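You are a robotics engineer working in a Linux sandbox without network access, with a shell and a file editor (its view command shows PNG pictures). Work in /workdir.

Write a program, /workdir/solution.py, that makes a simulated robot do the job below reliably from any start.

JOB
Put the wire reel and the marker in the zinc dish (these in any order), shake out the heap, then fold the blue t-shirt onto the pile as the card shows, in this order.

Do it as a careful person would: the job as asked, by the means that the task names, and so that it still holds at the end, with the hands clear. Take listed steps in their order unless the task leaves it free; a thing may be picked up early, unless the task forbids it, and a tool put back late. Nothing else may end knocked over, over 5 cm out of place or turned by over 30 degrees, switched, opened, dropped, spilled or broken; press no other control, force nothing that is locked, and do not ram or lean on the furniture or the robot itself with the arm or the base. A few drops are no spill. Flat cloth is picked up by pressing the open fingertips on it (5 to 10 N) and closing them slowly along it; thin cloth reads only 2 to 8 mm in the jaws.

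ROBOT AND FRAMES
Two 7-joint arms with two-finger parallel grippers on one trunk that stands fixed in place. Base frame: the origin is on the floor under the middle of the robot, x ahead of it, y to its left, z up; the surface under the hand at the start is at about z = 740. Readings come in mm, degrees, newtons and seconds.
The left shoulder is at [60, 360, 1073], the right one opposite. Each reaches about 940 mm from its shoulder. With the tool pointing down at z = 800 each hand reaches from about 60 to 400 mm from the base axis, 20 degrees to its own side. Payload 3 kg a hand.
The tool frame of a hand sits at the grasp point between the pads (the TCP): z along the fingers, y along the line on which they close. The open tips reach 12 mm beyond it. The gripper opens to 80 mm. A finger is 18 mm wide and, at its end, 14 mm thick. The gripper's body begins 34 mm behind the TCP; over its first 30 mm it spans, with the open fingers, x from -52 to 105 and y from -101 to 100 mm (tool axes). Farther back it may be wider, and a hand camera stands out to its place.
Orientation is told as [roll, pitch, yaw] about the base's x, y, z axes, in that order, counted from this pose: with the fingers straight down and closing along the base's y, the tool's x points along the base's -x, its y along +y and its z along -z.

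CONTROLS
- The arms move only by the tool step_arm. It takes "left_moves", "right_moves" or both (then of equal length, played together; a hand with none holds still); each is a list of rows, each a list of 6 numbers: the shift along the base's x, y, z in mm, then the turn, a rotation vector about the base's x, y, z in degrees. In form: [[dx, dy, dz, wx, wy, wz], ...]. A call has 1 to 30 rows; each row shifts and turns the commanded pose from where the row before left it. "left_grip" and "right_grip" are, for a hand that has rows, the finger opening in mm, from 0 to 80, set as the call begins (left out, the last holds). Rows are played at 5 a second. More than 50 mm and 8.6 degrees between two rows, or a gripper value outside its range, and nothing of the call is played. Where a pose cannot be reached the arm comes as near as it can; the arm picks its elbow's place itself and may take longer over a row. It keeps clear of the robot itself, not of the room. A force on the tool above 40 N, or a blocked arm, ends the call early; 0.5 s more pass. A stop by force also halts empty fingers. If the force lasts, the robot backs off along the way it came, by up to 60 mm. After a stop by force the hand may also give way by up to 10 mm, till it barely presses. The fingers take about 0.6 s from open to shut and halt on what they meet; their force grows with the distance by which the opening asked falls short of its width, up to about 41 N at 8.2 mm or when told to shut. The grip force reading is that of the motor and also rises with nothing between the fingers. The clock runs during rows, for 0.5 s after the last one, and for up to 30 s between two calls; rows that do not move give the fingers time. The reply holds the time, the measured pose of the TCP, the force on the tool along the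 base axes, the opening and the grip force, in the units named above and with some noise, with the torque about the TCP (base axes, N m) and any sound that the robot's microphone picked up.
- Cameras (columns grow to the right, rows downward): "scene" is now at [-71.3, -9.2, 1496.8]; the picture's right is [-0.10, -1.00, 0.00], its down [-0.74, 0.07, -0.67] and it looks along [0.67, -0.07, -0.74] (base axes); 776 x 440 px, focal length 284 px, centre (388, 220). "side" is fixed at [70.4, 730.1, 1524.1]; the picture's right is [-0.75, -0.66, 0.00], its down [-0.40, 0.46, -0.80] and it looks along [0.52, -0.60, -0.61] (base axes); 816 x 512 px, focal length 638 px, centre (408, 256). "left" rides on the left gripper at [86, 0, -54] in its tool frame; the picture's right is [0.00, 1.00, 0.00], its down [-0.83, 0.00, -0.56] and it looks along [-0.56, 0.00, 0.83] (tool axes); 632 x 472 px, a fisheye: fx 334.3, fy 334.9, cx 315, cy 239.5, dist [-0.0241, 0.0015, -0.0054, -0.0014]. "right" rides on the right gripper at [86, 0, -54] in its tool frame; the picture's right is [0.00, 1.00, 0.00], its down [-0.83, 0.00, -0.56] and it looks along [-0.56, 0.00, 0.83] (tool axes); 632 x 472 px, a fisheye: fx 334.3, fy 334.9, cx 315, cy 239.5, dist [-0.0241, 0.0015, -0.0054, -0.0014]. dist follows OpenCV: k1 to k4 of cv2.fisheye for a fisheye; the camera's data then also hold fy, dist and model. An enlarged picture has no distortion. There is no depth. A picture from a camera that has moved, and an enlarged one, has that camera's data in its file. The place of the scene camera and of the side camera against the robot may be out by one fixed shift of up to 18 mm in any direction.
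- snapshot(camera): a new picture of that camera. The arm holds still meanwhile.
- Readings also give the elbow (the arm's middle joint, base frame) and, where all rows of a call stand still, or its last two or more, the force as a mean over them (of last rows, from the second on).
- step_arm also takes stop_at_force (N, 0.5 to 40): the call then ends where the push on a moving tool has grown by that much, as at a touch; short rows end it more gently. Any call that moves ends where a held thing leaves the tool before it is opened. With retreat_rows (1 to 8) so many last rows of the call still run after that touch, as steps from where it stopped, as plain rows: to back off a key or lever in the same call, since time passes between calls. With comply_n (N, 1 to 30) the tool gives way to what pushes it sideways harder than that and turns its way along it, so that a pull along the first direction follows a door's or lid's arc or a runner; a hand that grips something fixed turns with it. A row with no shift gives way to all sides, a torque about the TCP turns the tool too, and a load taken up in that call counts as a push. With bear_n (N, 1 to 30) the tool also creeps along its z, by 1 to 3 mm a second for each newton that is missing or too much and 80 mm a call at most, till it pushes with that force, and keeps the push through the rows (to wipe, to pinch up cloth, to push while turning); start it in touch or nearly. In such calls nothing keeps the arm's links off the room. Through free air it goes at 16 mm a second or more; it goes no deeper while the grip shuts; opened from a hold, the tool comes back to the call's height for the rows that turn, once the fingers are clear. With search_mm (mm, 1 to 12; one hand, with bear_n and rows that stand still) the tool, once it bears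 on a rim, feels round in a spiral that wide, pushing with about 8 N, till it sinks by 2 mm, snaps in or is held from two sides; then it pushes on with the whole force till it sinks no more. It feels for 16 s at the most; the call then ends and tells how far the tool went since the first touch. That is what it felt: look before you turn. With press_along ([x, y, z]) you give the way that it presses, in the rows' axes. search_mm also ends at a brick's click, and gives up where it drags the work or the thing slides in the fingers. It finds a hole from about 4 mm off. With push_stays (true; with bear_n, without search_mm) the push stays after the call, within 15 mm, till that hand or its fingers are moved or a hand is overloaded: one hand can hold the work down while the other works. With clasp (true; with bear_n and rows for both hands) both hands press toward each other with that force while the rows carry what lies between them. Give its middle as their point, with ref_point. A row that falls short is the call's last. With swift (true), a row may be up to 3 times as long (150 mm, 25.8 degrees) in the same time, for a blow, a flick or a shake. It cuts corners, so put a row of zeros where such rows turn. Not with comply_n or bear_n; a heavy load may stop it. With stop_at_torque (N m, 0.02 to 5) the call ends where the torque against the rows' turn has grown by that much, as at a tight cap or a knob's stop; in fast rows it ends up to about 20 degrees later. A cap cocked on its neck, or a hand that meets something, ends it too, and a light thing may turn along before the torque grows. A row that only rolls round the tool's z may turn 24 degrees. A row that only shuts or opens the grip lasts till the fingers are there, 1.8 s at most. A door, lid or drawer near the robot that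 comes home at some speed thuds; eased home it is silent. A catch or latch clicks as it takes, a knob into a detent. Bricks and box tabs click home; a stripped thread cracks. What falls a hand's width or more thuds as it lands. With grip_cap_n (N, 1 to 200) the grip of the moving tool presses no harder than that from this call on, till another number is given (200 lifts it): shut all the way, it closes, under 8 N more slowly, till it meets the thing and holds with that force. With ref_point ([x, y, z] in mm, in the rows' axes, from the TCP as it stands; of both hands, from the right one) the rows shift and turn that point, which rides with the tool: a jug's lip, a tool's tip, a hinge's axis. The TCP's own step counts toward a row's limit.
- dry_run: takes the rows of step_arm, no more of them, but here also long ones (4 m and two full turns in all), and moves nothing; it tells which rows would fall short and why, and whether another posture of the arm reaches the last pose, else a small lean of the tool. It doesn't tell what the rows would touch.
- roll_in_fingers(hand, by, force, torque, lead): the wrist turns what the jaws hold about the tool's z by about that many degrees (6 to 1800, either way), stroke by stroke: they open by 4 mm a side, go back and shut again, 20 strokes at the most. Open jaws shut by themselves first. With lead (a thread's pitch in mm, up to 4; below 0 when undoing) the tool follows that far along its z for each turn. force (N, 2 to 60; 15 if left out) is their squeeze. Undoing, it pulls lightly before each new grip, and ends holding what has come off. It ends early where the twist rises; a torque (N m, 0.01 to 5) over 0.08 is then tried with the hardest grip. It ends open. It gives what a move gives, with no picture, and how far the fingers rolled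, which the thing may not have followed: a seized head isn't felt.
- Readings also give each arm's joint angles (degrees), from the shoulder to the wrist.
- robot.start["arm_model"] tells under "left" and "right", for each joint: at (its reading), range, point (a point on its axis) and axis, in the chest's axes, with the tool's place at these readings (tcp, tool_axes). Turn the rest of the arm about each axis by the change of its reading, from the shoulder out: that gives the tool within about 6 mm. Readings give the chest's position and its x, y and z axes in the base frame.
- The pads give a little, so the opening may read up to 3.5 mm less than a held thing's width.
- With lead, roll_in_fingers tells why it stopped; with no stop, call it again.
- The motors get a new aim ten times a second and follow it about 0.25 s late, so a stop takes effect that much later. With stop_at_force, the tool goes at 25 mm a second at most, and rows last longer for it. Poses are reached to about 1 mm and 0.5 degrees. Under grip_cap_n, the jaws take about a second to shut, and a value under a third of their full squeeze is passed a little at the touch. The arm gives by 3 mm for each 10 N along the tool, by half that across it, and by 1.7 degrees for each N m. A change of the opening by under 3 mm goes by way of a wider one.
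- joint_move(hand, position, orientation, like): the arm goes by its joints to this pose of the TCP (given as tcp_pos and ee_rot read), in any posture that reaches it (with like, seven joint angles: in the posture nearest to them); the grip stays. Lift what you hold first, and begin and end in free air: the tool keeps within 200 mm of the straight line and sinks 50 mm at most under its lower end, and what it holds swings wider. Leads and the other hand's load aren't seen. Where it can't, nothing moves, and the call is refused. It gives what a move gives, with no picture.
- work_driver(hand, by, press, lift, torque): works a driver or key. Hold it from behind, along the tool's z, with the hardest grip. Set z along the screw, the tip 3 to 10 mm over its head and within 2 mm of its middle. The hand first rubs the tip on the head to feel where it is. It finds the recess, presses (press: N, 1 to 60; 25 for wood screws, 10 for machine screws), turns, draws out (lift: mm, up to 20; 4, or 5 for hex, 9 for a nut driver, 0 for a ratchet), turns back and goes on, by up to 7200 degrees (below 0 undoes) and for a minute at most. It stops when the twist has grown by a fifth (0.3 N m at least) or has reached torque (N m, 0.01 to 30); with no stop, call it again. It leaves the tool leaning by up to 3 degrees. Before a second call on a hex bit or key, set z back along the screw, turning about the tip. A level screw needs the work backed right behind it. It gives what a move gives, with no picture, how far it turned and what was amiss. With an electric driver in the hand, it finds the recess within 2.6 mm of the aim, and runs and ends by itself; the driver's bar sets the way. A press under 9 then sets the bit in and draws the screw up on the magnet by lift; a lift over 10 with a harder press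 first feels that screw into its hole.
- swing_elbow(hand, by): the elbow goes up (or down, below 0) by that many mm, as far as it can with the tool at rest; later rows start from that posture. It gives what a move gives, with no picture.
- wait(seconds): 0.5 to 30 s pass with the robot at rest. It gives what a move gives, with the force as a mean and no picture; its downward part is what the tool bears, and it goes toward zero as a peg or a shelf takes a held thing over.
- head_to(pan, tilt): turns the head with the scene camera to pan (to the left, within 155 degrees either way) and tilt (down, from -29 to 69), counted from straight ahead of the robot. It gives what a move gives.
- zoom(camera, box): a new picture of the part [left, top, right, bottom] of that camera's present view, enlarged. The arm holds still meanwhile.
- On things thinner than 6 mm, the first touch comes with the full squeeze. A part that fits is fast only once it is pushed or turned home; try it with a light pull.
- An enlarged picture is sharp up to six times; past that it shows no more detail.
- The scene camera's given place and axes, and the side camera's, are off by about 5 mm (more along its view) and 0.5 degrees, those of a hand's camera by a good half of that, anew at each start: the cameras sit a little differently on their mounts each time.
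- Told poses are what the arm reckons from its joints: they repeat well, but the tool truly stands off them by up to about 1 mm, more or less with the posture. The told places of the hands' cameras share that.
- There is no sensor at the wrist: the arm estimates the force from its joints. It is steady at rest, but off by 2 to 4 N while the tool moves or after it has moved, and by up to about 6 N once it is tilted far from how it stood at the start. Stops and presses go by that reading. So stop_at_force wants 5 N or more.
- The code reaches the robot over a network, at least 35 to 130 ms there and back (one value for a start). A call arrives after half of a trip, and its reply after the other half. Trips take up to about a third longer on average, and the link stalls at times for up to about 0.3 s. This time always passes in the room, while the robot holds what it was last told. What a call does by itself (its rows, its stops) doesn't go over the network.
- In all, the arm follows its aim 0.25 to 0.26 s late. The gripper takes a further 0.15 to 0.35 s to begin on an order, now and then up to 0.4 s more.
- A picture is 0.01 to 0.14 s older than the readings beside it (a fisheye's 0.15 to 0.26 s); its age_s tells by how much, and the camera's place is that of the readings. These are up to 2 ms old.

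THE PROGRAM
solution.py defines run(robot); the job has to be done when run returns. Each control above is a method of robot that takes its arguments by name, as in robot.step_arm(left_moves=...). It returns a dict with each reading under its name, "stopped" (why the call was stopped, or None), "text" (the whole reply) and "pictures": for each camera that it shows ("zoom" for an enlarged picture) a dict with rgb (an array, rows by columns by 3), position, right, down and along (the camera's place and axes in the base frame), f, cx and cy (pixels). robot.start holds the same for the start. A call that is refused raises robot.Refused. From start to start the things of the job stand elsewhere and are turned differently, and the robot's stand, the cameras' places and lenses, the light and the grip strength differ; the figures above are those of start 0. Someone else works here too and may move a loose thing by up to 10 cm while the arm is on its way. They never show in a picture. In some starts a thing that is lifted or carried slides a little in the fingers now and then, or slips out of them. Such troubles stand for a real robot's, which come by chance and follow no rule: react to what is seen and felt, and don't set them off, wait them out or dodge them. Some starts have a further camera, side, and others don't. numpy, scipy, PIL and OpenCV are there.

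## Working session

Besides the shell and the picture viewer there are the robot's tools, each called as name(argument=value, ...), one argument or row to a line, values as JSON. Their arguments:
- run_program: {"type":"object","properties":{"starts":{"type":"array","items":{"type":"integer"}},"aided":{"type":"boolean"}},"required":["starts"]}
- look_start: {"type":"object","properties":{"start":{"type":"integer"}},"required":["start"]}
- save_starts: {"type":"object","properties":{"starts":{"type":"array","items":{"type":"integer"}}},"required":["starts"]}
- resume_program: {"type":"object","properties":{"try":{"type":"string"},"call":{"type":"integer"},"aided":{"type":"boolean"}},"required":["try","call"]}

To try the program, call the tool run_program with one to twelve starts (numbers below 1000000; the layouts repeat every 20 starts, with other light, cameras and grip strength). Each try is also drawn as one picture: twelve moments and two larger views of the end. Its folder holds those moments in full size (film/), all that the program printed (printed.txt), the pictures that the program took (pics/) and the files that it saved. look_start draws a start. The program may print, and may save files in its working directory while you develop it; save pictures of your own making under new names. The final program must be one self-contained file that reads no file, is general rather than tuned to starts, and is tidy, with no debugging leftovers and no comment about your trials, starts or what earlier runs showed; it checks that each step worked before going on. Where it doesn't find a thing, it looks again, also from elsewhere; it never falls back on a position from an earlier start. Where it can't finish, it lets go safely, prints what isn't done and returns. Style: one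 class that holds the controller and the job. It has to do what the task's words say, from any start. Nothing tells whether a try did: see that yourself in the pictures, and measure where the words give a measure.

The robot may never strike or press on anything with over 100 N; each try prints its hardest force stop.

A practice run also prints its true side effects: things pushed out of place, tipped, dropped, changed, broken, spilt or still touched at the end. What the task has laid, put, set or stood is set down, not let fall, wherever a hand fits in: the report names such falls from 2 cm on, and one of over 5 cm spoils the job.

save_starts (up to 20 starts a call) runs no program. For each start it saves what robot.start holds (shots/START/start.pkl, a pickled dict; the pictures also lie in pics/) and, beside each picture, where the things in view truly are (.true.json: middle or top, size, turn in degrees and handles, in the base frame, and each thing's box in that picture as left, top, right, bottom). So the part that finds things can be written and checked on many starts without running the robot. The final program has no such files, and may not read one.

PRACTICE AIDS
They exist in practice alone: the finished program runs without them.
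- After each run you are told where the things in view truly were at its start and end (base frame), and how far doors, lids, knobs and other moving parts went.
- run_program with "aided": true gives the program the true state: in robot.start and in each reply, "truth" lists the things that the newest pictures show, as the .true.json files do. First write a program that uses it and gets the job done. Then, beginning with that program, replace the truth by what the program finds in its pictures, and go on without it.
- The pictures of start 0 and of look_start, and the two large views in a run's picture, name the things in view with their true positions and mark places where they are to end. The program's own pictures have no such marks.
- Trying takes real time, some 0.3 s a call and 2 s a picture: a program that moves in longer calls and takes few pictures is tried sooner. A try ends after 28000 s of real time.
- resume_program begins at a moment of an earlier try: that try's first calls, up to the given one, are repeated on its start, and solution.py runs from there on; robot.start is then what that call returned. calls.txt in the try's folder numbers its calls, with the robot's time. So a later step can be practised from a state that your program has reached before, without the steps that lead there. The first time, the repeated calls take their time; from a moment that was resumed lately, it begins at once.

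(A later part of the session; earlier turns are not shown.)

```bash
cd /workdir; ls; ls runs | tail -30; ls dev dev/p; wc -l dev/p/*.py
```

```text
__pycache__
dev
pics
runs
shots
solution.py
start0
017_start7
017_start8
018_start0
018_start1
018_start10
018_start15
018_start17
018_start18
018_start2
018_start3
018_start4
018_start5
018_start7
018_start8
019_start10
020_start15
021_start1
021_start4
022_start0
022_start1
022_start10
022_start15
022_start17
022_start18
022_start2
022_start3
022_start4
022_start5
022_start7
022_start8
dev:
_t.py
air.py
cam.py
col.py
dig.py
expA.py
expB.py
expC.py
expD.py
expE.py
expF.py
expG.py
expH.py
lg.sh
lib.py
mk.sh
out
p
p_018
pr.sh
rv.py
sheet.py
show.py
sim
t.sh
v1.py
v2.py
v3.py
v4.py
v5.py
v6.py
v7.py
v8.py
v9.py
var.py

dev/p:
a_head.py
b_motion.py
c_things.py
d_unfold.py
e_fold.py
z_debug.py
  288 dev/p/a_head.py
  232 dev/p/b_motion.py
   93 dev/p/c_things.py
  242 dev/p/d_unfold.py
  149 dev/p/e_fold.py
   31 dev/p/z_debug.py
 1035 total
```

```bash
cd /workdir/dev; cat p/a_head.py p/b_motion.py
```

```text
"""Clears the table, shakes out the blue t-shirt and folds it onto the pile.

Lengths are in mm and angles in degrees, in the base frame. A hand's pose is the vector
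[x, y, z, yaw, lean_x, lean_y]: the tool turned by yaw about the vertical, and its fingers
then leant that many degrees toward +x and +y. Places on the shirt are (u, v): across from
its middle, and down from the neck points.
"""
import cv2
import numpy as np
from scipy import ndimage, optimize
from scipy.spatial.transform import Rotation

HANDS = ('left', 'right')
SIDE = {'left': 1, 'right': -1}
OTHER = {'left': 'right', 'right': 'left'}
SHOULDER = {hand: np.array([60., 360. * side, 1073.]) for hand, side in SIDE.items()}
REST_JOINTS = [10, -33, 10, 100, 5, 113, 20]
SIDEWAYS_JOINTS = [0, 10, -10, 115, 95, 70, -115]
TABLE = 740.
TABLE_EDGE = 245.
UNDER_SHELF = 1430.
MAX_TABLE_LEAN = 28.
HANG_X, HANG_Z, SPREAD_X = 600., 1640., 520.  # where one hand and two hands hold the shirt up
COLLAR_X = 180.  # where the neck lies while the shirt is folded, just over the table's edge

# The map of the table: cell size, and the place of every cell.
CELL = 2.5
CORNER = np.array([110., -1050.])
GRID = np.stack(np.meshgrid(np.arange(CORNER[0], 1050, CELL), np.arange(CORNER[1], 600, CELL), indexing='ij'), -1)

# Half the outline of a t-shirt that lies flat, from the back of the neck to the hem.
HALF_SHIRT = np.array([(0, 22), (45, 16), (76, 0), (95, 18), (216, 70), (369, 188), (280, 312), (245, 275), (245, 680)], float)
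SHIRT = np.r_[HALF_SHIRT, HALF_SHIRT[:0:-1] * [-1, 1]]
SHIRT_LENGTH, HALF_WIDTH = 670., 236.
FOLDED_WIDTH, FOLDED_LENGTH = 278., 364.
DISH_SIZE = np.array([164., 134.])
PILE_SIZE, PILE_TOP = np.array([362., 278.]), 779.

# For each loose thing: its size from above, half its height, its hue against the wood, its place across the dish.
THINGS = {'wire reel': ((48, 48), 14, -127, 29), 'marker': ((111, 18), 9, -84, -27)}


class Failed(Exception):
    """A step could not be done."""


def unit(vector):
    return np.asarray(vector, float) / max(np.linalg.norm(vector), 1e-9)


def bearing(vector):
    return np.degrees(np.arctan2(vector[1], vector[0]))


def heading(angle):
    return np.array([np.cos(np.radians(angle)), np.sin(np.radians(angle))])


def wrap(angle, period=360.):
    return (angle + period / 2) % period - period / 2


def attitude(pose):
    return Rotation.from_rotvec([pose[5], -pose[4], 0], degrees=True) * Rotation.from_euler('z', pose[3], degrees=True)


def project(picture, points):
    """Pixels of points in a picture; NaN where they are out of view."""
    offset = np.asarray(points, float) - picture['position']
    x, y, z = (offset @ np.asarray(picture[axis], float) for axis in ('right', 'down', 'along'))
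    radius = np.hypot(x, y) + 1e-9
    angle = np.arctan2(radius, z)
    if 'dist' in picture:
        spread = angle * np.polyval([*picture['dist'][::-1], 1], angle ** 2)
    else:
        spread = np.tan(angle)
    column = picture['cx'] + picture['f'] * spread * x / radius
    row = picture['cy'] + picture.get('fy', picture['f']) * spread * y / radius
    rows, columns = picture['rgb'].shape[:2]
    seen = (angle < 1.02) & (column >= 0) & (column <= columns - 1) & (row >= 0) & (row <= rows - 1)
    return np.where(seen[..., None], np.stack([column, row], -1), np.nan)


def sample(picture, points):
    """Colours of a grid of points, and how far to trust each: not at all out of view or behind the open fingers."""
    pixels = np.nan_to_num(project(picture, points), nan=-9).astype(np.float32)
    rows, columns = picture['rgb'].shape[:2]
    margin = np.minimum(pixels, [columns, rows] - pixels).min(-1)
    if 'dist' in picture:
        across, down = np.moveaxis(pixels - [picture['cx'], picture['cy']], -1, 0)
        between = np.minimum(0.31 * picture['f'] - np.abs(across), 0.58 * picture['f'] - down)
        margin = np.minimum(margin, np.maximum(0.24 * picture['f'] - down, between))
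    colours = cv2.remap(picture['rgb'], pixels[..., 0], pixels[..., 1], cv2.INTER_LINEAR)
    return colours.astype(np.float32), np.clip(margin / 20, 0, 1)


def at_height(points, z):
    return np.concatenate([points, np.full(points.shape[:-1] + (1,), z)], -1)


def tint(colours, channel, blur=1.):
    """Log ratio of the green (1) or blue (2) channel to the red one."""
    colours = cv2.GaussianBlur(colours, (0, 0), blur) + 3
    return np.log(colours[..., channel] / colours[..., 0])


def to_cells(points):
    return (np.asarray(points, float) - CORNER) / CELL


def lookup(field, points):
    return ndimage.map_coordinates(field, np.moveaxis(to_cells(points), -1, 0), order=1, mode='nearest')


def region(polygon):
    """The map's cells inside a polygon."""
    mask = np.zeros(GRID.shape[:2], np.uint8)
    cv2.fillPoly(mask, [np.round(to_cells(polygon)[:, ::-1] * 8).astype(np.int32)], 1, shift=3)
    return mask > 0


def depth_inside(mask):
    """Distance of every cell from the mask's edge, negative outside."""
    inside, outside = (cv2.distanceTransform(m.astype(np.uint8), cv2.DIST_L2, 5) for m in (mask, ~mask))
    return CELL * np.where(mask, inside - 0.5, 0.5 - outside)


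def blobs(mask):
    """The connected parts of a mask, largest first."""
    labels, count = ndimage.label(mask)
    sizes = np.bincount(labels.ravel())[1:]
    return [labels == k + 1 for k in np.argsort(-sizes)[:6]]


def resample(polygon, step):
    """Evenly spaced points round a closed polygon."""
    ring = np.r_[polygon, polygon[:1]]
    along = np.r_[0, np.cumsum(np.linalg.norm(np.diff(ring, axis=0), axis=1))]
    marks = np.linspace(0, along[-1], max(8, int(along[-1] / step)), endpoint=False)
    return np.stack([np.interp(marks, along, ring[:, k]) for k in (0, 1)], 1)


def outline(mask, step=5.):
    """Points round a mask, anticlockwise."""
    contours = cv2.findContours(mask.astype(np.uint8), cv2.RETR_EXTERNAL, cv2.CHAIN_APPROX_NONE)[0]
    points = max(contours, key=len)[:, 0, ::-1] * CELL + CORNER
    points = resample(ndimage.gaussian_filter1d(points, 1.5, axis=0, mode='wrap'), step)
    return points if cv2.contourArea(points.astype(np.float32), True) > 0 else points[::-1]


def rectangle(mask):
    """Middle, size (long side first) and bearing of the long side of the smallest rectangle round a mask."""
    middle, size, angle = cv2.minAreaRect(outline(mask, 2.5).astype(np.float32))
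    return np.array(middle), np.sort(size)[::-1], wrap(angle + 90 * (size[0] < size[1]), 180)


def box(middle, size, angle):
    """The corners of a rectangle."""
    return middle + np.array([(1, 1), (-1, 1), (-1, -1), (1, -1)]) * size / 2 @ [heading(angle), heading(angle + 90)]


def place(frame, points):
    """Table places of shirt places (u, v). A frame is x, y of the neck and the bearing from there to the hem."""
    return frame[:2] + np.asarray(points, float) @ [heading(frame[2] + 90), heading(frame[2])]


def unplace(frame, points):
    return (np.asarray(points, float) - frame[:2]) @ np.transpose([heading(frame[2] + 90), heading(frame[2])])


def side_view(picture, top, width=210.):
    """Cloth that hangs from a point, seen on the upright plane through it: points, cloth mask, mask of what is in view."""
    across = heading(bearing(top - picture['position']) + 90)
    heights, offsets = np.meshgrid(np.arange(top[2] + 30, TABLE - 120, -3.), np.arange(-width, width, 3.), indexing='ij')
    points = np.dstack([top[:2] + offsets[..., None] * across, heights])
    colours, weight = sample(picture, points)
    seen = ndimage.binary_erosion(weight > 0, iterations=2, border_value=1)
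    blue, bright = tint(colours, 2, 0.8), colours.mean(-1)
    core = seen & (np.abs(offsets) < width - 130) & (bright < np.percentile(bright[seen], 70))
    if core.sum() < 50:
        return points, np.zeros_like(seen), seen
    cloth, room = np.percentile(blue[core], 90), np.percentile(blue[seen], 25)
    darkness = np.log((np.median(bright[seen & (blue < room + 0.1)]) + 3) / (bright + 3))
    mask = seen & ((blue - room) / max(cloth - room, 0.4) + 0.45 * np.clip(darkness, -1, 0.8) > 0.6) & (bright < 205)
    parts = blobs(ndimage.binary_opening(mask)) or [mask]
    mask = max(parts, key=lambda part: (part & core).sum())
    return points, ndimage.binary_fill_holes(mask), seen


def lowest(points, mask, seen):
    """The lowest point of hanging cloth."""
    rows = np.flatnonzero(mask.any(1))[-3:]
    if not len(rows):
        raise Failed('the hanging shirt is not in sight')
    return points[rows][mask[rows]].mean(0)


def print_mask(colours, cloth):
    """Where the light print shows on the dark cloth."""
    red = cv2.GaussianBlur(colours[..., 0], (0, 0), 1.)
    around = ndimage.median_filter(red[::4, ::4], 9).repeat(4, 0).repeat(4, 1)[:red.shape[0], :red.shape[1]]
    return ndimage.binary_erosion(cloth, iterations=5) & (red > 1.5 * around + 8)


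def fit_collar(mask):
    """The frame in which the neck and shoulders of a flat shirt fit the mask's outline best, and how far off they are on average."""
    depth, edge, rim = depth_inside(mask), outline(mask, 15.), resample(SHIRT, 8.)
    rim = rim[rim[:, 1] < 66]

    def misses(frame):
        points = place(frame, rim)
        return np.where(points[:, 0] > TABLE_EDGE + 8, lookup(depth, points), 25.)

    # First guesses put the middle of the neck at each point of the edge in turn.
    angles = bearing((np.roll(edge, -9, 0) - np.roll(edge, 9, 0)).T) + 90
    guesses = [np.r_[point - HALF_SHIRT[0, 1] * heading(angle), angle] for point, angle in zip(edge, angles)]
    guesses.sort(key=lambda frame: np.minimum(np.abs(misses(frame)), 30).mean())
    best = min((optimize.least_squares(misses, guess, loss='cauchy', f_scale=5., x_scale=[1, 1, 0.2], max_nfev=30)
                for guess in guesses[:12]), key=lambda result: result.cost)
    return best.x, np.minimum(np.abs(best.fun), 30).mean()


def find_hem(mask):
    """The two corners, in anticlockwise order, between which the outline runs straight for about the shirt's width, or None."""
    edge = outline(mask)
    bend = wrap(bearing((np.roll(edge, -10, 0) - edge).T) - bearing((edge - np.roll(edge, 10, 0)).T))
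    corners = np.flatnonzero((bend == ndimage.maximum_filter1d(bend, 21, mode='wrap')) & (bend > 55))
    fits = []
    for first, second in zip(corners, np.roll(corners, -1)):
        stretch, chord = np.roll(edge, -first, 0)[:(second - first) % len(edge) + 1], edge[second] - edge[first]
        length, crook = np.linalg.norm(chord), np.abs((stretch - edge[first]) @ heading(bearing(chord) + 90)).max()
        if 330 < length < 490 and crook < 21 and bend[first] + bend[second] > 145 and stretch[:, 0].max() > TABLE_EDGE + 230:
            fits.append((abs(length - 450) + 3 * crook, edge[[first, second]]))
    return min(fits, key=lambda fit: fit[0], default=(0, None))[1]


def inward(mask, point):
    """The direction from a point at the cloth's edge into the cloth."""
    near = mask & (np.linalg.norm(GRID - point, axis=-1) < 70)
    return unit(GRID[near].mean(0) - point) if near.any() else np.zeros(2)


def find_dish(blueness):
    """Middle and bearing of the long side of the grey rectangle that stands out best from the wood, or None."""
    grey = np.interp(blueness, [0.08, 0.25, 0.7, 0.85], [0, 1, 1, 0])
    grey[ndimage.binary_dilation(blueness < -0.5, iterations=4)] = 0.8
    offsets = np.stack(np.mgrid[-56:57, -56:57], -1) * CELL
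    in_reach = (np.linalg.norm(GRID - SHOULDER['right'][:2], axis=-1) < 860) & (np.abs(GRID[..., 0] - 575) < 265)
    best = (0.45, None)
    for angle in range(0, 180, 5):
        beyond = (np.abs(offsets @ np.transpose([heading(angle), heading(angle + 90)])) - DISH_SIZE / 2 - 4).max(-1)
        inside, ring = (beyond <= 0) & (beyond > -40), (beyond > 0) & (beyond < 22)
        score = cv2.filter2D(grey.astype(np.float32), -1, inside / inside.sum() - ring / ring.sum()) * in_reach
        best = max(best, (score.max(), (GRID[np.unravel_index(score.argmax(), score.shape)], angle)), key=lambda entry: entry[0])
    return best[1]


def find_pile(blueness):
    """The rectangle round the blue patch that is most like a folded shirt, or None."""
    parts = [ndimage.binary_fill_holes(part) for part in blobs(ndimage.binary_opening((blueness > 0.7) & (GRID[..., 0] > TABLE_EDGE), iterations=3))]
    fits = [(np.abs(rectangle(part)[1] / PILE_SIZE - 1).sum() + 2 * abs(part.sum() * CELL ** 2 / PILE_SIZE.prod() - 0.95), rectangle(part)) for part in parts]
    return min([fit for fit in fits if fit[0] < 0.7], key=lambda fit: fit[0], default=(0, None))[1]


def find_thing(name, colours, blueness):
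    """The rectangle round a loose thing in a top view, or None."""
    size, _, hue, _ = THINGS[name]
    wood = (np.abs(blueness) < 0.12) & (colours.min(-1) > 10)
    green, blue = (tint(colours, channel, 0.6) for channel in (1, 2))
    chroma = np.stack([green, blue - green], -1)
    chroma -= np.median(chroma[wood], 0)
    strength, off_hue = chroma @ heading(hue), np.abs(chroma @ heading(hue + 90))
    vivid = (strength > 0.24) & (off_hue < 0.38 * strength) & (GRID[..., 0] > TABLE_EDGE) & (GRID[..., 1] < 480)
    fits = []
    for part in blobs(ndimage.binary_opening(ndimage.binary_closing(vivid, iterations=3), iterations=2)):
        peak = np.percentile(strength[part], 75)
        core = ndimage.binary_closing(part & (strength > 0.45 * peak), iterations=3)
        if core.sum() > 50:
            fits.append((np.abs(rectangle(core)[1] - size).sum() / 40 + 0.35 / peak, rectangle(core)))
    return min([fit for fit in fits if fit[0] < 2], key=lambda fit: fit[0], default=(0, None))[1]


def meet(rays):
    """The point nearest to some rays (origin, point on it), and its largest distance from them."""
    planes = [np.eye(3) - np.outer(unit(point - origin), unit(point - origin)) for origin, point in rays]
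    nearest = np.linalg.lstsq(sum(planes), sum(plane @ ray[0] for plane, ray in zip(planes, rays)), rcond=None)[0]
    return nearest, max(np.linalg.norm(plane @ (nearest - ray[0])) for plane, ray in zip(planes, rays))


class Job:
    """The controller and the job."""

    def __init__(self, robot):
        self.robot = robot
        self.now = dict(robot.start)
        self.overview = None  # the pictures of the table, if nothing has moved since they were taken
        self.lane = 0.  # y of the strip of table in which the shirt is worked on
        self.taken = GRID[..., 0] < TABLE_EDGE  # cells in which the shirt is not looked for

    # ---- moving ----

    def call(self, name, **arguments):
        reply = getattr(self.robot, name)(**arguments)
        self.now.update(reply)
        if name != 'snapshot':
            self.overview = None
        return reply

    def pose(self, hand):
        position = np.array(self.now[hand + '_tcp_pos'], float)
        turn = Rotation.from_euler('xyz', self.now[hand + '_ee_rot'], degrees=True)
        fingers = turn.apply([0, 0, -1])
        lean = unit(fingers[:2]) * np.degrees(np.arccos(np.clip(-fingers[2], -1, 1)))
        yaw = bearing((attitude([0, 0, 0, 0, *lean]).inv() * turn).apply([1, 0, 0]))
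        outward = bearing(position - SHOULDER[hand])
        return np.r_[position, outward + wrap(yaw - outward), lean]

    def opening(self, hand):
        return self.now[hand + '_gripper_width']

    @staticmethod
    def strain(hand, position, leans):
        """For each lean (x, y) of the tool at a position, by how much the wrist is too far from the shoulder or too near it."""
        angles = np.linalg.norm(leans, axis=1) + 1e-9
        fingers = np.c_[leans * (np.sin(np.radians(angles)) / angles)[:, None], -np.cos(np.radians(angles))]
        flange = position - 210 * fingers - SHOULDER[hand]
        span = np.hypot((flange * fingers).sum(1), np.linalg.norm(np.cross(flange, fingers), axis=1) - 88)
        return np.maximum(0, np.maximum(span - np.interp(angles, [0, MAX_TABLE_LEAN], [680, 706]), 255 - span))

    def lean_needed(self, hand, position):
        """The least lean away from the shoulder (toward it, if negative) that leaves the wrist well in reach."""
        leans = np.array(sorted(range(-40, 111, 2), key=abs), float)
        return leans[self.strain(hand, position, np.outer(leans, unit((position - SHOULDER[hand])[:2]))).argmin()]

    def aim(self, hand, point, z, yaw=None, lean=None):
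        """A pose at a point of the table's map and a height, leaning as asked or as the reach needs."""
        position = np.r_[point[:2], z]
        if lean is None:
            lean = self.lean_needed(hand, position)
        if np.ndim(lean) == 0:
            lean = lean * unit((position - SHOULDER[hand])[:2])
        return np.r_[position, self.pose(hand)[3] if yaw is None else yaw, lean]

    def raised(self, hand, by):
        return self.pose(hand) + [0, 0, by, 0, 0, 0]

    def move(self, paths, step=100., grip=None, pause=0, **options):
        """Takes each hand through its poses in rows of at most step mm. Tells whether it went all the way."""
        paths = {hand: np.vstack([self.pose(hand), poses]) for hand, poses in paths.items()}
        if not {'bear_n', 'stop_at_force'} & set(options):
            options['swift'] = True
        turn_step = 22. if 'swift' in options else 7.5
        rows = {hand: [] for hand in paths}
        for leg in range(max(map(len, paths.values())) - 1):
            ends = {hand: path[np.minimum([leg, leg + 1], len(path) - 1)] for hand, path in paths.items()}
            count = max(max(np.linalg.norm((b - a)[:3]) / step, np.linalg.norm((b - a)[3:]) / turn_step) for a, b in ends.values())
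            for hand, (a, b) in ends.items():
                poses = np.linspace(a, b, max(1, int(np.ceil(count))) + 1)
                rows[hand] += [[*(q - p)[:3], *(attitude(q) * attitude(p).inv()).as_rotvec(degrees=True)] for p, q in zip(poses, poses[1:])]
        for hand in paths:
            rows[hand] = np.array(rows[hand] + [[0] * 6] * pause).tolist()
            width = grip.get(hand) if isinstance(grip, dict) else grip
            if width is not None:
                options[hand + '_grip'] = width
        for first in range(0, max(map(len, rows.values())), 30):
            if self.call('step_arm', **{hand + '_moves': rows[hand][first:first + 30] for hand in paths}, **options)['stopped']:
                return False
        return all(np.linalg.norm((self.pose(hand) - path[-1])[:3]) < 25 for hand, path in paths.items())

    def repose(self, hand, pose, joints):
        """Takes a hand to a pose through free air, with the arm in the posture nearest to some joint angles."""
        try:
            self.call('joint_move', hand=hand, position=pose[:3].tolist(), like=joints,
                      orientation=attitude(pose).as_euler('xyz', degrees=True).tolist())
        except self.robot.Refused:
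            P('   refused')
            self.move({hand: [pose]})

    def mind_elbow(self, hand):
        """Brings an elbow that has drifted toward the other arm back over the line from the shoulder to the hand."""
        pose = self.pose(hand)
        outward = bearing(pose[:3] - SHOULDER[hand])
        if (self.now[hand + '_elbow'] - SHOULDER[hand])[:2] @ heading(outward - 90 * SIDE[hand]) > 130:
            P('   elbow', hand, self.now[hand + '_elbow'])
            self.repose(hand, pose, [-SIDE[hand] * outward, 15, 0, 135, 0, 30, SIDE[hand] * (pose[3] - outward)])

    def carry(self, paths, step=100., **options):
        """A move during which the shirt has to stay in the hands that hold it."""
        holding = [hand for hand in HANDS if self.holds([hand])]
        if not (holding and self.move(paths, step, **options) and self.holds(holding)):
            raise Failed('the shirt slipped out or the hand met something')

    def stand(self, hands, rows=1, grip=None, **options):
        """Rows without a shift, for the fingers or for bearing down."""
        for hand in hands:
            options[hand + '_moves'] = [[0] * 6] * rows
            if grip is not None:
                options[hand + '_grip'] = grip
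        return self.call('step_arm', **options)

    def rest(self):
        """Brings both hands to where their cameras overlook the table."""
        goals = {hand: self.aim(hand, (330, self.lane + 210 * SIDE[hand]), 1400, 0, 0) for hand in HANDS}
        if any(np.abs(self.pose(hand) - goals[hand]).max() > 8 or self.opening(hand) < 75 for hand in HANDS):
            self.move({hand: [self.raised(hand, max(0, 880 - self.pose(hand)[2])), goals[hand]] for hand in HANDS}, 140, 80, pause=1)
        for hand in HANDS:
            if np.abs(np.subtract(self.now[hand + '_joint angles'], REST_JOINTS)).max() > 35:
                self.repose(hand, goals[hand], REST_JOINTS)

    # ---- seeing ----

    def snapshot(self, camera):
        return self.call('snapshot', camera=camera)['pictures'][camera]

    @staticmethod
    def top_view(pictures, z=TABLE + 3):
        """The table from above: its colours, and each cell's blueness from 0 (bare wood) to 1 (the shirts)."""
        points = at_height(GRID, z)
        colours, blueness, total = 0, 0, 1e-12
        for picture in pictures:
            seen, weight = sample(picture, points)
            blue = tint(seen, 2)
            on_table = (weight > 0.5) & (GRID[..., 0] > 260) & (np.abs(GRID[..., 1] + 100) < 600)
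            wood, shirt = np.percentile(blue[on_table], [25, 97])
            blue = (blue - wood) / max(shirt - wood, 0.6)
            weight = weight * (1000 / np.linalg.norm(points - picture['position'], axis=-1)) ** 12
            colours, blueness, total = colours + seen * weight[..., None], blueness + blue * weight, total + weight
        return (colours / total[..., None]).astype(np.float32), blueness / total

    def overlook(self):
        """The hands' pictures of the whole table."""
        self.rest()
        if not self.overview:
            self.overview = [self.snapshot(hand) for hand in HANDS]
        return self.overview

    def peek(self, hand, point, z, yaw=0.):
        """A picture from close above a point, in which the fingers do not hide it."""
        self.move({hand: [self.aim(hand, point[:2] + (86 - 0.3 * (z + 54 - TABLE)) * heading(yaw), z, yaw)]}, 140, pause=1)
        return self.snapshot(hand)

    def search(self, what, finder):
        """What a finder makes of the hands' pictures, taken from further places till it finds something."""
        for point in (None, (480, -380), (600, 50), (650, -560)):
            found = finder(self.overlook() if point is None else [self.peek('right', np.array(point), 1220)])
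            if found is not None:
                return found
        raise Failed(f'the {what} was not found')

    def look(self, z=TABLE + 3):
        """The cells that the shirt covers."""
        self.colours, blueness = self.top_view(self.overlook(), z)
        parts = blobs(ndimage.binary_opening((blueness > 0.7) & ~self.taken, iterations=2))
        if not parts:
            raise Failed('the shirt is not in sight')
        return ndimage.binary_fill_holes(parts[0])

    # ---- handling cloth ----

    @staticmethod
    def tip_drop(pose, opening):
        """How far the lowest corner of the fingertips is under the TCP."""
        corners = [(x, y * (opening / 2 + 10), -12) for x in (-9, 9) for y in (-1, 1)]
        return -attitude(pose).apply(corners)[:, 2].min()

    @staticmethod
    def yaw_for(hand, point, closing, near=None):
        """Of the two yaws that close the fingers along a bearing, the one that suits the wrist or is nearer to a given one."""
        if near is None:
            near = 0.6 * bearing(point[:2] - SHOULDER[hand][:2]) - 12 * SIDE[hand]
        return near + wrap(closing + 90 - near, 180)

    def level_pose(self, hand, point, z, yaw):
        """The pose nearest to a yaw and to upright that reaches a point with both fingertips at the same height."""
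        turns, leans = (grid.ravel() for grid in np.mgrid[-90:91:10, -34:23:2])
        vectors = (leans * heading(yaw + turns)).T
        best = np.argmin(np.abs(turns) / 3 + np.abs(leans) / 2 + 3 * self.strain(hand, np.r_[point, z], vectors))
        return np.r_[point, z, yaw + turns[best], vectors[best]]

    def press(self, spots, opening, surface=TABLE, bear_n=7, **options):
        """Sets the open fingertips of each hand down at its spot (point, yaw) and bears on them."""
        poses = {hand: self.level_pose(hand, point, surface + 17, yaw) for hand, (point, yaw) in spots.items()}
        afar = [hand for hand, pose in poses.items() if np.linalg.norm((self.pose(hand) - pose)[:3]) > 50]
        if afar:
            self.move({hand: [self.aim(hand, poses[hand], surface + 150, poses[hand][3])] for hand in afar}, 140, opening)
        for hand in afar:
            self.mind_elbow(hand)
        for pose in poses.values():
            pose[2] = surface + self.tip_drop(pose, opening) + 6
        self.move({hand: [pose + [0, 0, 30, 0, 0, 0], pose] for hand, pose in poses.items()}, 100, opening, pause=0 if afar else 1)
        for _ in range(3):
            self.stand(poses, 3, bear_n=bear_n, **options)
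            if all(self.now[hand + '_wrist_force'][2] > 2.5 for hand in poses):
                return

    def pinch(self, spots, opening=40, least=2., surface=TABLE):
        """Pinches up the cloth at a spot (point, yaw, way into the cloth) for each hand. Tells whether all of them hold some."""
        missing = list(spots)
        for tries in range(3):
            self.press({hand: (spots[hand][0] + 8 * tries * spots[hand][2], spots[hand][1]) for hand in missing}, opening + 6 * tries, surface)
            if self.stand(missing, 1, 0, bear_n=7)['stopped']:
                self.stand(missing, 1, 0)
            missing = [hand for hand in missing if not self.holds([hand], least if tries < 2 else 1.2)]
            if not missing:
                return True
        self.let_go(spots)
        return False

    def holds(self, hands, least=0.8):
        return all(least < self.opening(hand) < 27 for hand in hands)

    def let_go(self, hands, opening=40):
        """Opens the fingers and draws them out of the cloth."""
        self.stand(hands, 1, opening)
        self.move({hand: [self.aim(hand, self.pose(hand), self.pose(hand)[2] + 90)] for hand in hands})

    def slip_off(self, hands, onward):
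        """Lets go of an edge that trails from the fingers, going on the same way so that it falls flat."""
        self.stand(hands, 1, 18)
        self.move({hand: [self.aim(hand, self.pose(hand)[:2] + 28 * onward, self.pose(hand)[2] + up) for up in (10, 90)] for hand in hands}, 45, 36)
```

```bash
cd /workdir/dev; cat p/d_unfold.py
```

```text
    # ---- shaking out ----

    @staticmethod
    def facing(point, angle, distance, lean=66.):
        """A pose that points at a point along a bearing. At this lean the hand's camera looks about level."""
        return np.r_[point[:2] - distance * heading(angle), point[2], angle, lean * heading(angle)]

    def shake(self, hands, by=90.):
        ends = {hand: self.aim(hand, self.pose(hand), self.pose(hand)[2] + by) for hand in hands}
        self.carry({hand: [ends[hand], self.pose(hand)] * 2 for hand in hands}, 140)

    def grab(self, mask):
        """Takes hold of a heap by its top, or of a shirt that lies spread by its far corner. Gives the hand that holds it."""
        for z in (850, 805) if mask.sum() * CELL ** 2 < 55e3 else ():
            depth = depth_inside(self.look(z - 60))
            core = GRID[depth > 0.5 * depth.max()]
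            point = core[np.linalg.norm(core - GRID[depth > 0.7 * depth.max()].mean(0), axis=1).argmin()]
            hand = HANDS[int(point[1] < self.lane)]
            yaw = self.yaw_for(hand, point, 90)
            self.move({hand: [self.aim(hand, point, 980, yaw)]}, 120, 80)
            self.mind_elbow(hand)
            self.move({hand: [self.aim(hand, point, z, yaw)]})
            self.stand([hand], 1, 0)
            if self.holds([hand], 2):
                return hand
        for angle in (0, 70, -70):
            mask = self.look()
            edge = outline(mask)
            edge = edge[(edge[:, 0] < 860) & (edge[:, 0] > TABLE_EDGE + 30)]
            if len(edge):
                point = edge[np.argmax(edge @ heading(angle))]
                hand, way = HANDS[int(point[1] < self.lane)], inward(mask, point)
                if self.pinch({hand: (point + 28 * way, self.yaw_for(hand, point, bearing(way)), way)}):
                    return hand
        raise Failed('the shirt could not be picked up')

    def hang_up(self, holder):
        """Lets the shirt hang from one hand, with the other hand open beside it."""
        free, top = OTHER[holder], np.array([HANG_X, self.lane])
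        if self.holds([free]):
            self.carry({hand: [self.aim(hand, (HANG_X - 30, self.lane + y * SIDE[hand]), z, -40 * SIDE[hand])]
                        for hand, y, z in ((holder, 50, 1330), (free, 260, 1230))}, 120)
            self.stand([free], 1, 80)
        self.carry({holder: [self.aim(holder, self.pose(holder), max(1000, self.pose(holder)[2])),
                             self.aim(holder, top, HANG_Z, bearing(top - SHOULDER[holder][:2]))],
                    free: [self.aim(free, (500, self.lane + 340 * SIDE[free]), 1150, -60 * SIDE[free])]}, 120, grip={free: 80})
        self.shake([holder], -110)

    def take_lowest(self, holder):
        """Grasps the lowest point of the hanging shirt, a sleeve or a corner of the hem. Gives the span then held."""
        taker, top = OTHER[holder], self.pose(holder)[:3]
        for approach, above, deep in ((80, self.above, 12), (50, 45, 18), (108, 60, 18), (70, 110, 25)):
            level = np.clip(lowest(*side_view(self.snapshot('scene'), top))[2], 885, 1300)
            rays = []
            for angle in (108, 70):
                self.repose(taker, self.facing([HANG_X, self.lane, level + 5], -angle * SIDE[taker], 290), SIDEWAYS_JOINTS)
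                picture = self.snapshot(taker)
                rays.append((picture['position'], lowest(*side_view(picture, top))))
            bottom = meet(rays)[0]
            P('   lowest', level, bottom, meet(rays)[1])
            bottom = np.r_[np.clip(bottom[:2], top[:2] - 150, top[:2] + 150), max(bottom[2] + above, 880)]
            angle = -approach * SIDE[taker]
            self.carry({taker: [self.facing(bottom, angle, 130, 72), self.facing(bottom, angle, -deep, 72)]})
            self.stand([taker], 1, 0)
            if self.holds([taker], 1.9):
                return np.linalg.norm(bottom - top)
            self.stand([taker], 1, 80)
            self.carry({taker: [self.facing(bottom, angle, 200, 72)]})
        raise Failed('the lowest point of the shirt could not be grasped')

    def span(self):
        return np.linalg.norm((self.pose('left') - self.pose('right'))[:2])

    def sweep(self, span, way, step=100., twist=0., **options):
        """Takes an edge that both hands hold through places (x, y, z, turn), the turn counted from square to the robot.

        A twist turns the cloth between the hands toward the robot."""
        self.carry({hand: [self.aim(hand, (x, y) + side * span / 2 * heading(90 + turn), z, turn - side * (90 + twist)) for x, y, z, turn in way]
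                    for hand, side in SIDE.items()}, step, **options)

    def spread(self, span, twist=0.):
        """Holds the shirt up between the hands, square to the robot."""
        self.sweep(span, [(SPREAD_X, self.lane, UNDER_SHELF, 0)], twist=twist)

    def front_view(self):
        """The shirt between the hands as the head sees it: points, cloth mask and colours."""
        left, right = (self.pose(hand)[:3] for hand in HANDS)
        picture = self.snapshot('scene')
        points, mask, _ = side_view(picture, (left + right) / 2, max((left - right)[1] / 2 + 40, 330))
        return points, mask, sample(picture, points)[0]

    def tighten(self, widest, twist=0.):
        """Widens the hold by as much as the upper edge sags."""
        for _ in range(2):
            points, mask, _ = self.front_view()
            span, middle = self.span(), mask.shape[1] // 2
            sag = self.pose('left')[2] - np.median(points[mask[:, middle - 15:middle + 15].argmax(0), 0, 2]) - 25
            wider = min(widest, np.hypot(span, 2 * max(sag, 0)))
            P('   sag', sag, span, wider)
            if wider < span + 8:
                return
            self.spread(wider, twist)

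    def lay(self, start, end, y, top, bottom, curve=1.35, twist=0.):
        """Lays the hanging shirt down from its lower end on, the hands going from x = start to x = end, at first faster than they sink."""
        span = self.span()
        start = min(start, SHOULDER['left'][0] + np.sqrt(915 ** 2 - (top - SHOULDER['left'][2]) ** 2 - (abs(y) - span / 2 + SHOULDER['left'][1]) ** 2))
        self.sweep(span, [(start, y, max(top, self.pose('left')[2]), 0)], 70, twist, pause=3)
        self.sweep(span, [(start + (end - start) * t, y, top + (bottom - top) * t ** curve, 0) for t in np.linspace(0, 1, 15)], 120, twist)
        self.slip_off(HANDS, unit([end - start, 0]))

    def open_in_air(self, mask):
        """Passes the shirt from lowest point to lowest point till it hangs open between two far corners, shakes it and lays it down."""
        holder = self.grab(mask)
        for _ in range(6):
            self.hang_up(holder)
            span, holder = self.take_lowest(holder), OTHER[holder]
            if span > 580:
                self.spread(span - 10)
                self.tighten(span + 30)
                self.shake(HANDS)
                area = self.front_view()[1].sum() * 9
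                P('   diagonal', span, area)
                if area > 105e3:
                    return self.lay(860, 300, self.lane, TABLE + 505, TABLE + 60)
        raise Failed('the shirt does not hang open')

    def pick_up_edge(self, spots, twist):
        """Pinches two spots (point, closing, way into the cloth), the first with the left hand, and holds the shirt up by them."""
        turn = wrap(bearing(spots[0][0] - spots[1][0]) - 90)
        if not self.pinch({hand: (point, self.yaw_for(hand, point, closing, 0.8 * turn - 70 * SIDE[hand]), way)
                           for hand, (point, closing, way) in zip(HANDS, spots)}):
            return False
        middle, span = (self.pose('left') + self.pose('right'))[:2] / 2, self.span()
        self.sweep(span - 15, [(*middle, 880, turn), (*(middle + [SPREAD_X, self.lane]) / 2, 1150, turn / 2)], twist=min(twist, 0))
        self.spread(span - 6, twist)
        return True

    def swap_hands(self, twist):
        """Turns the hanging shirt back to front: lays it down sideways and takes the same two spots with the hands the other way round."""
        span, y = self.span(), self.lane + 40
        self.sweep(span, [(520, y - 260, 1350, -45), (520, y - 310, 1130, -80), (520, y - 150, 930, -90), (520, y, TABLE + 22, -90)], 70, min(twist, 0))
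        self.let_go(HANDS)
        mask, spots = self.look(), []
        for x in (520 - span / 2, 520 + span / 2):
            edge = outline(mask)
            point = edge[np.linalg.norm((edge - [x, y + 15]) * [2, 1], axis=1).argmin()]
            way = inward(mask, point)
            spots.append((point + 22 * way, bearing(way), way))
        P('   swap', span, y, spots[0][0], spots[1][0])
        if not self.pick_up_edge(spots, twist):
            raise Failed('the shirt could not be picked up')

    def turn_print(self, toward, twist, widest=0.):
        """Shakes the shirt that both hands hold, and sees to it that its print faces toward the robot or away from it."""
        for _ in range(2):
            if widest:
                self.tighten(widest, twist)
            self.shake(HANDS)
            _, mask, colours = self.front_view()
            P('   hangs', self.span(), mask.sum() * 9, print_mask(colours, mask).sum())
            if (print_mask(colours, mask).sum() > 60) == toward or mask.sum() * 9 < 200e3:
                return
            self.swap_hands(twist)

    def lay_by_hem(self, mask):
        """Takes the shirt by the corners of its hem, if they show, and lays it face down, collar first, away from the robot."""
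        corners = find_hem(mask)
        if corners is None:
            return False
        ways = [inward(mask, corner) for corner in corners]
        spots = sorted(((corner + 26 * way, bearing(way), way) for corner, way in zip(corners, ways)), key=lambda spot: -spot[0][1])
        P('   by hem', spots[0][0], spots[1][0])
        if not self.pick_up_edge(spots, -45):
            return False
        self.turn_print(False, -45, 2 * HALF_WIDTH - 40)
        self.lay(205, COLLAR_X + SHIRT_LENGTH - 16, self.lane, TABLE + SHIRT_LENGTH - 62, TABLE + 24, 1.8, -45)
        return True

    def lay_by_shoulders(self, mask):
        """Takes the shirt by its shoulders, if they show, and lays it face down, hem first, toward the robot."""
        frame, miss = fit_collar(mask)
        P('   collar', frame, miss)
        if miss > 3.8 or mask.sum() * CELL ** 2 < 110e3:
            return False
        hold_u, twist, untwist = self.holding
        hold_v = np.interp(hold_u, *HALF_SHIRT[2:6].T) + 17
        spots = [(place(frame, (side * hold_u, hold_v)), frame[2] - 20 * side, heading(frame[2] - 20 * side)) for side in (1, -1)]
        if not self.pick_up_edge(sorted(spots, key=lambda spot: -spot[0][1]), twist):
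            return False
        self.turn_print(True, twist)
        self.lay(940, COLLAR_X + 12 + hold_v, self.lane, TABLE + SHIRT_LENGTH - hold_v + 30, TABLE + 22, twist=untwist)
        return True

    def flat_frame(self, mask):
        """The shirt's frame if it lies flat, face down and with its collar open toward the robot, where it can be folded; else None."""
        hem = find_hem(mask)
        if hem is None or hem[:, 0].min() < 750 or print_mask(self.colours, mask).sum() > 60:
            return None
        rows = np.flatnonzero((GRID[:, 0, 0] > COLLAR_X + 370) & (GRID[:, 0, 0] < hem[:, 0].min() - 25))
        x, (right, left) = GRID[rows, 0, 0], np.transpose([GRID[0, mask[row], 1][[0, -1]] for row in rows])
        middle = np.polyfit(x, (left + right) / 2, 1)
        frame = np.array([0, middle[1], np.degrees(np.arctan(middle[0]))])
        frame[:2] = place(frame, (0, unplace(frame, hem)[:, 1].mean() + 5 - SHIRT_LENGTH))
        collar = lookup(mask.astype(float), [(TABLE_EDGE + 12, frame[1] + u) for u in range(-100, 101, 20)]).mean()
        skew = wrap(bearing(hem[1] - hem[0]) - 90 - frame[2], 180)
        P('   flat', frame, np.percentile(left - right, [10, 50, 90]), collar, skew)
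        if collar > 0.9 and np.percentile(left - right, 15) > 2 * HALF_WIDTH - 28 and abs(skew) < 4.5 and abs(frame[2]) < 5 \
                and -60 < frame[0] - COLLAR_X < 28 and abs(frame[1] - self.lane) < 45:
            return frame
        return None

    def shake_out(self):
        """Gets the shirt to lie flat and face down, collar toward the robot. Gives its frame."""
        self.call('head_to', pan=0, tilt=25)
        lays = 0
        for _ in range(24):
            try:
                mask = self.look()
                P('   fits', round(mask.sum() * CELL ** 2), print_mask(self.colours, mask).sum())
                frame = self.flat_frame(mask)
                if frame is not None and not self.relay:
                    return frame
                self.relay = self.relay and frame is None
                lays += 1
                if lays > 4 or not (self.lay_by_shoulders(mask) or self.lay_by_hem(mask)):
                    lays = 0
                    self.open_in_air(mask)
            except Failed as trouble:
                print(trouble)
                P('FAILED', trouble)
                self.put_down()
        raise Failed('the shirt does not lie flat')

    def put_down(self):
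        """Lowers what the hands still hold to the middle of the lane and lets go."""
        hands = [hand for hand in HANDS if self.holds([hand])]
        if hands:
            high = max(self.pose(hand)[2] for hand in hands) > 1000
            self.move({hand: [self.aim(hand, (x, self.lane + 130 * SIDE[hand]), z) for x, z in [(720, 1300)] * int(high) + [(450, 850)]] for hand in hands})
            self.let_go(hands, 80)
```

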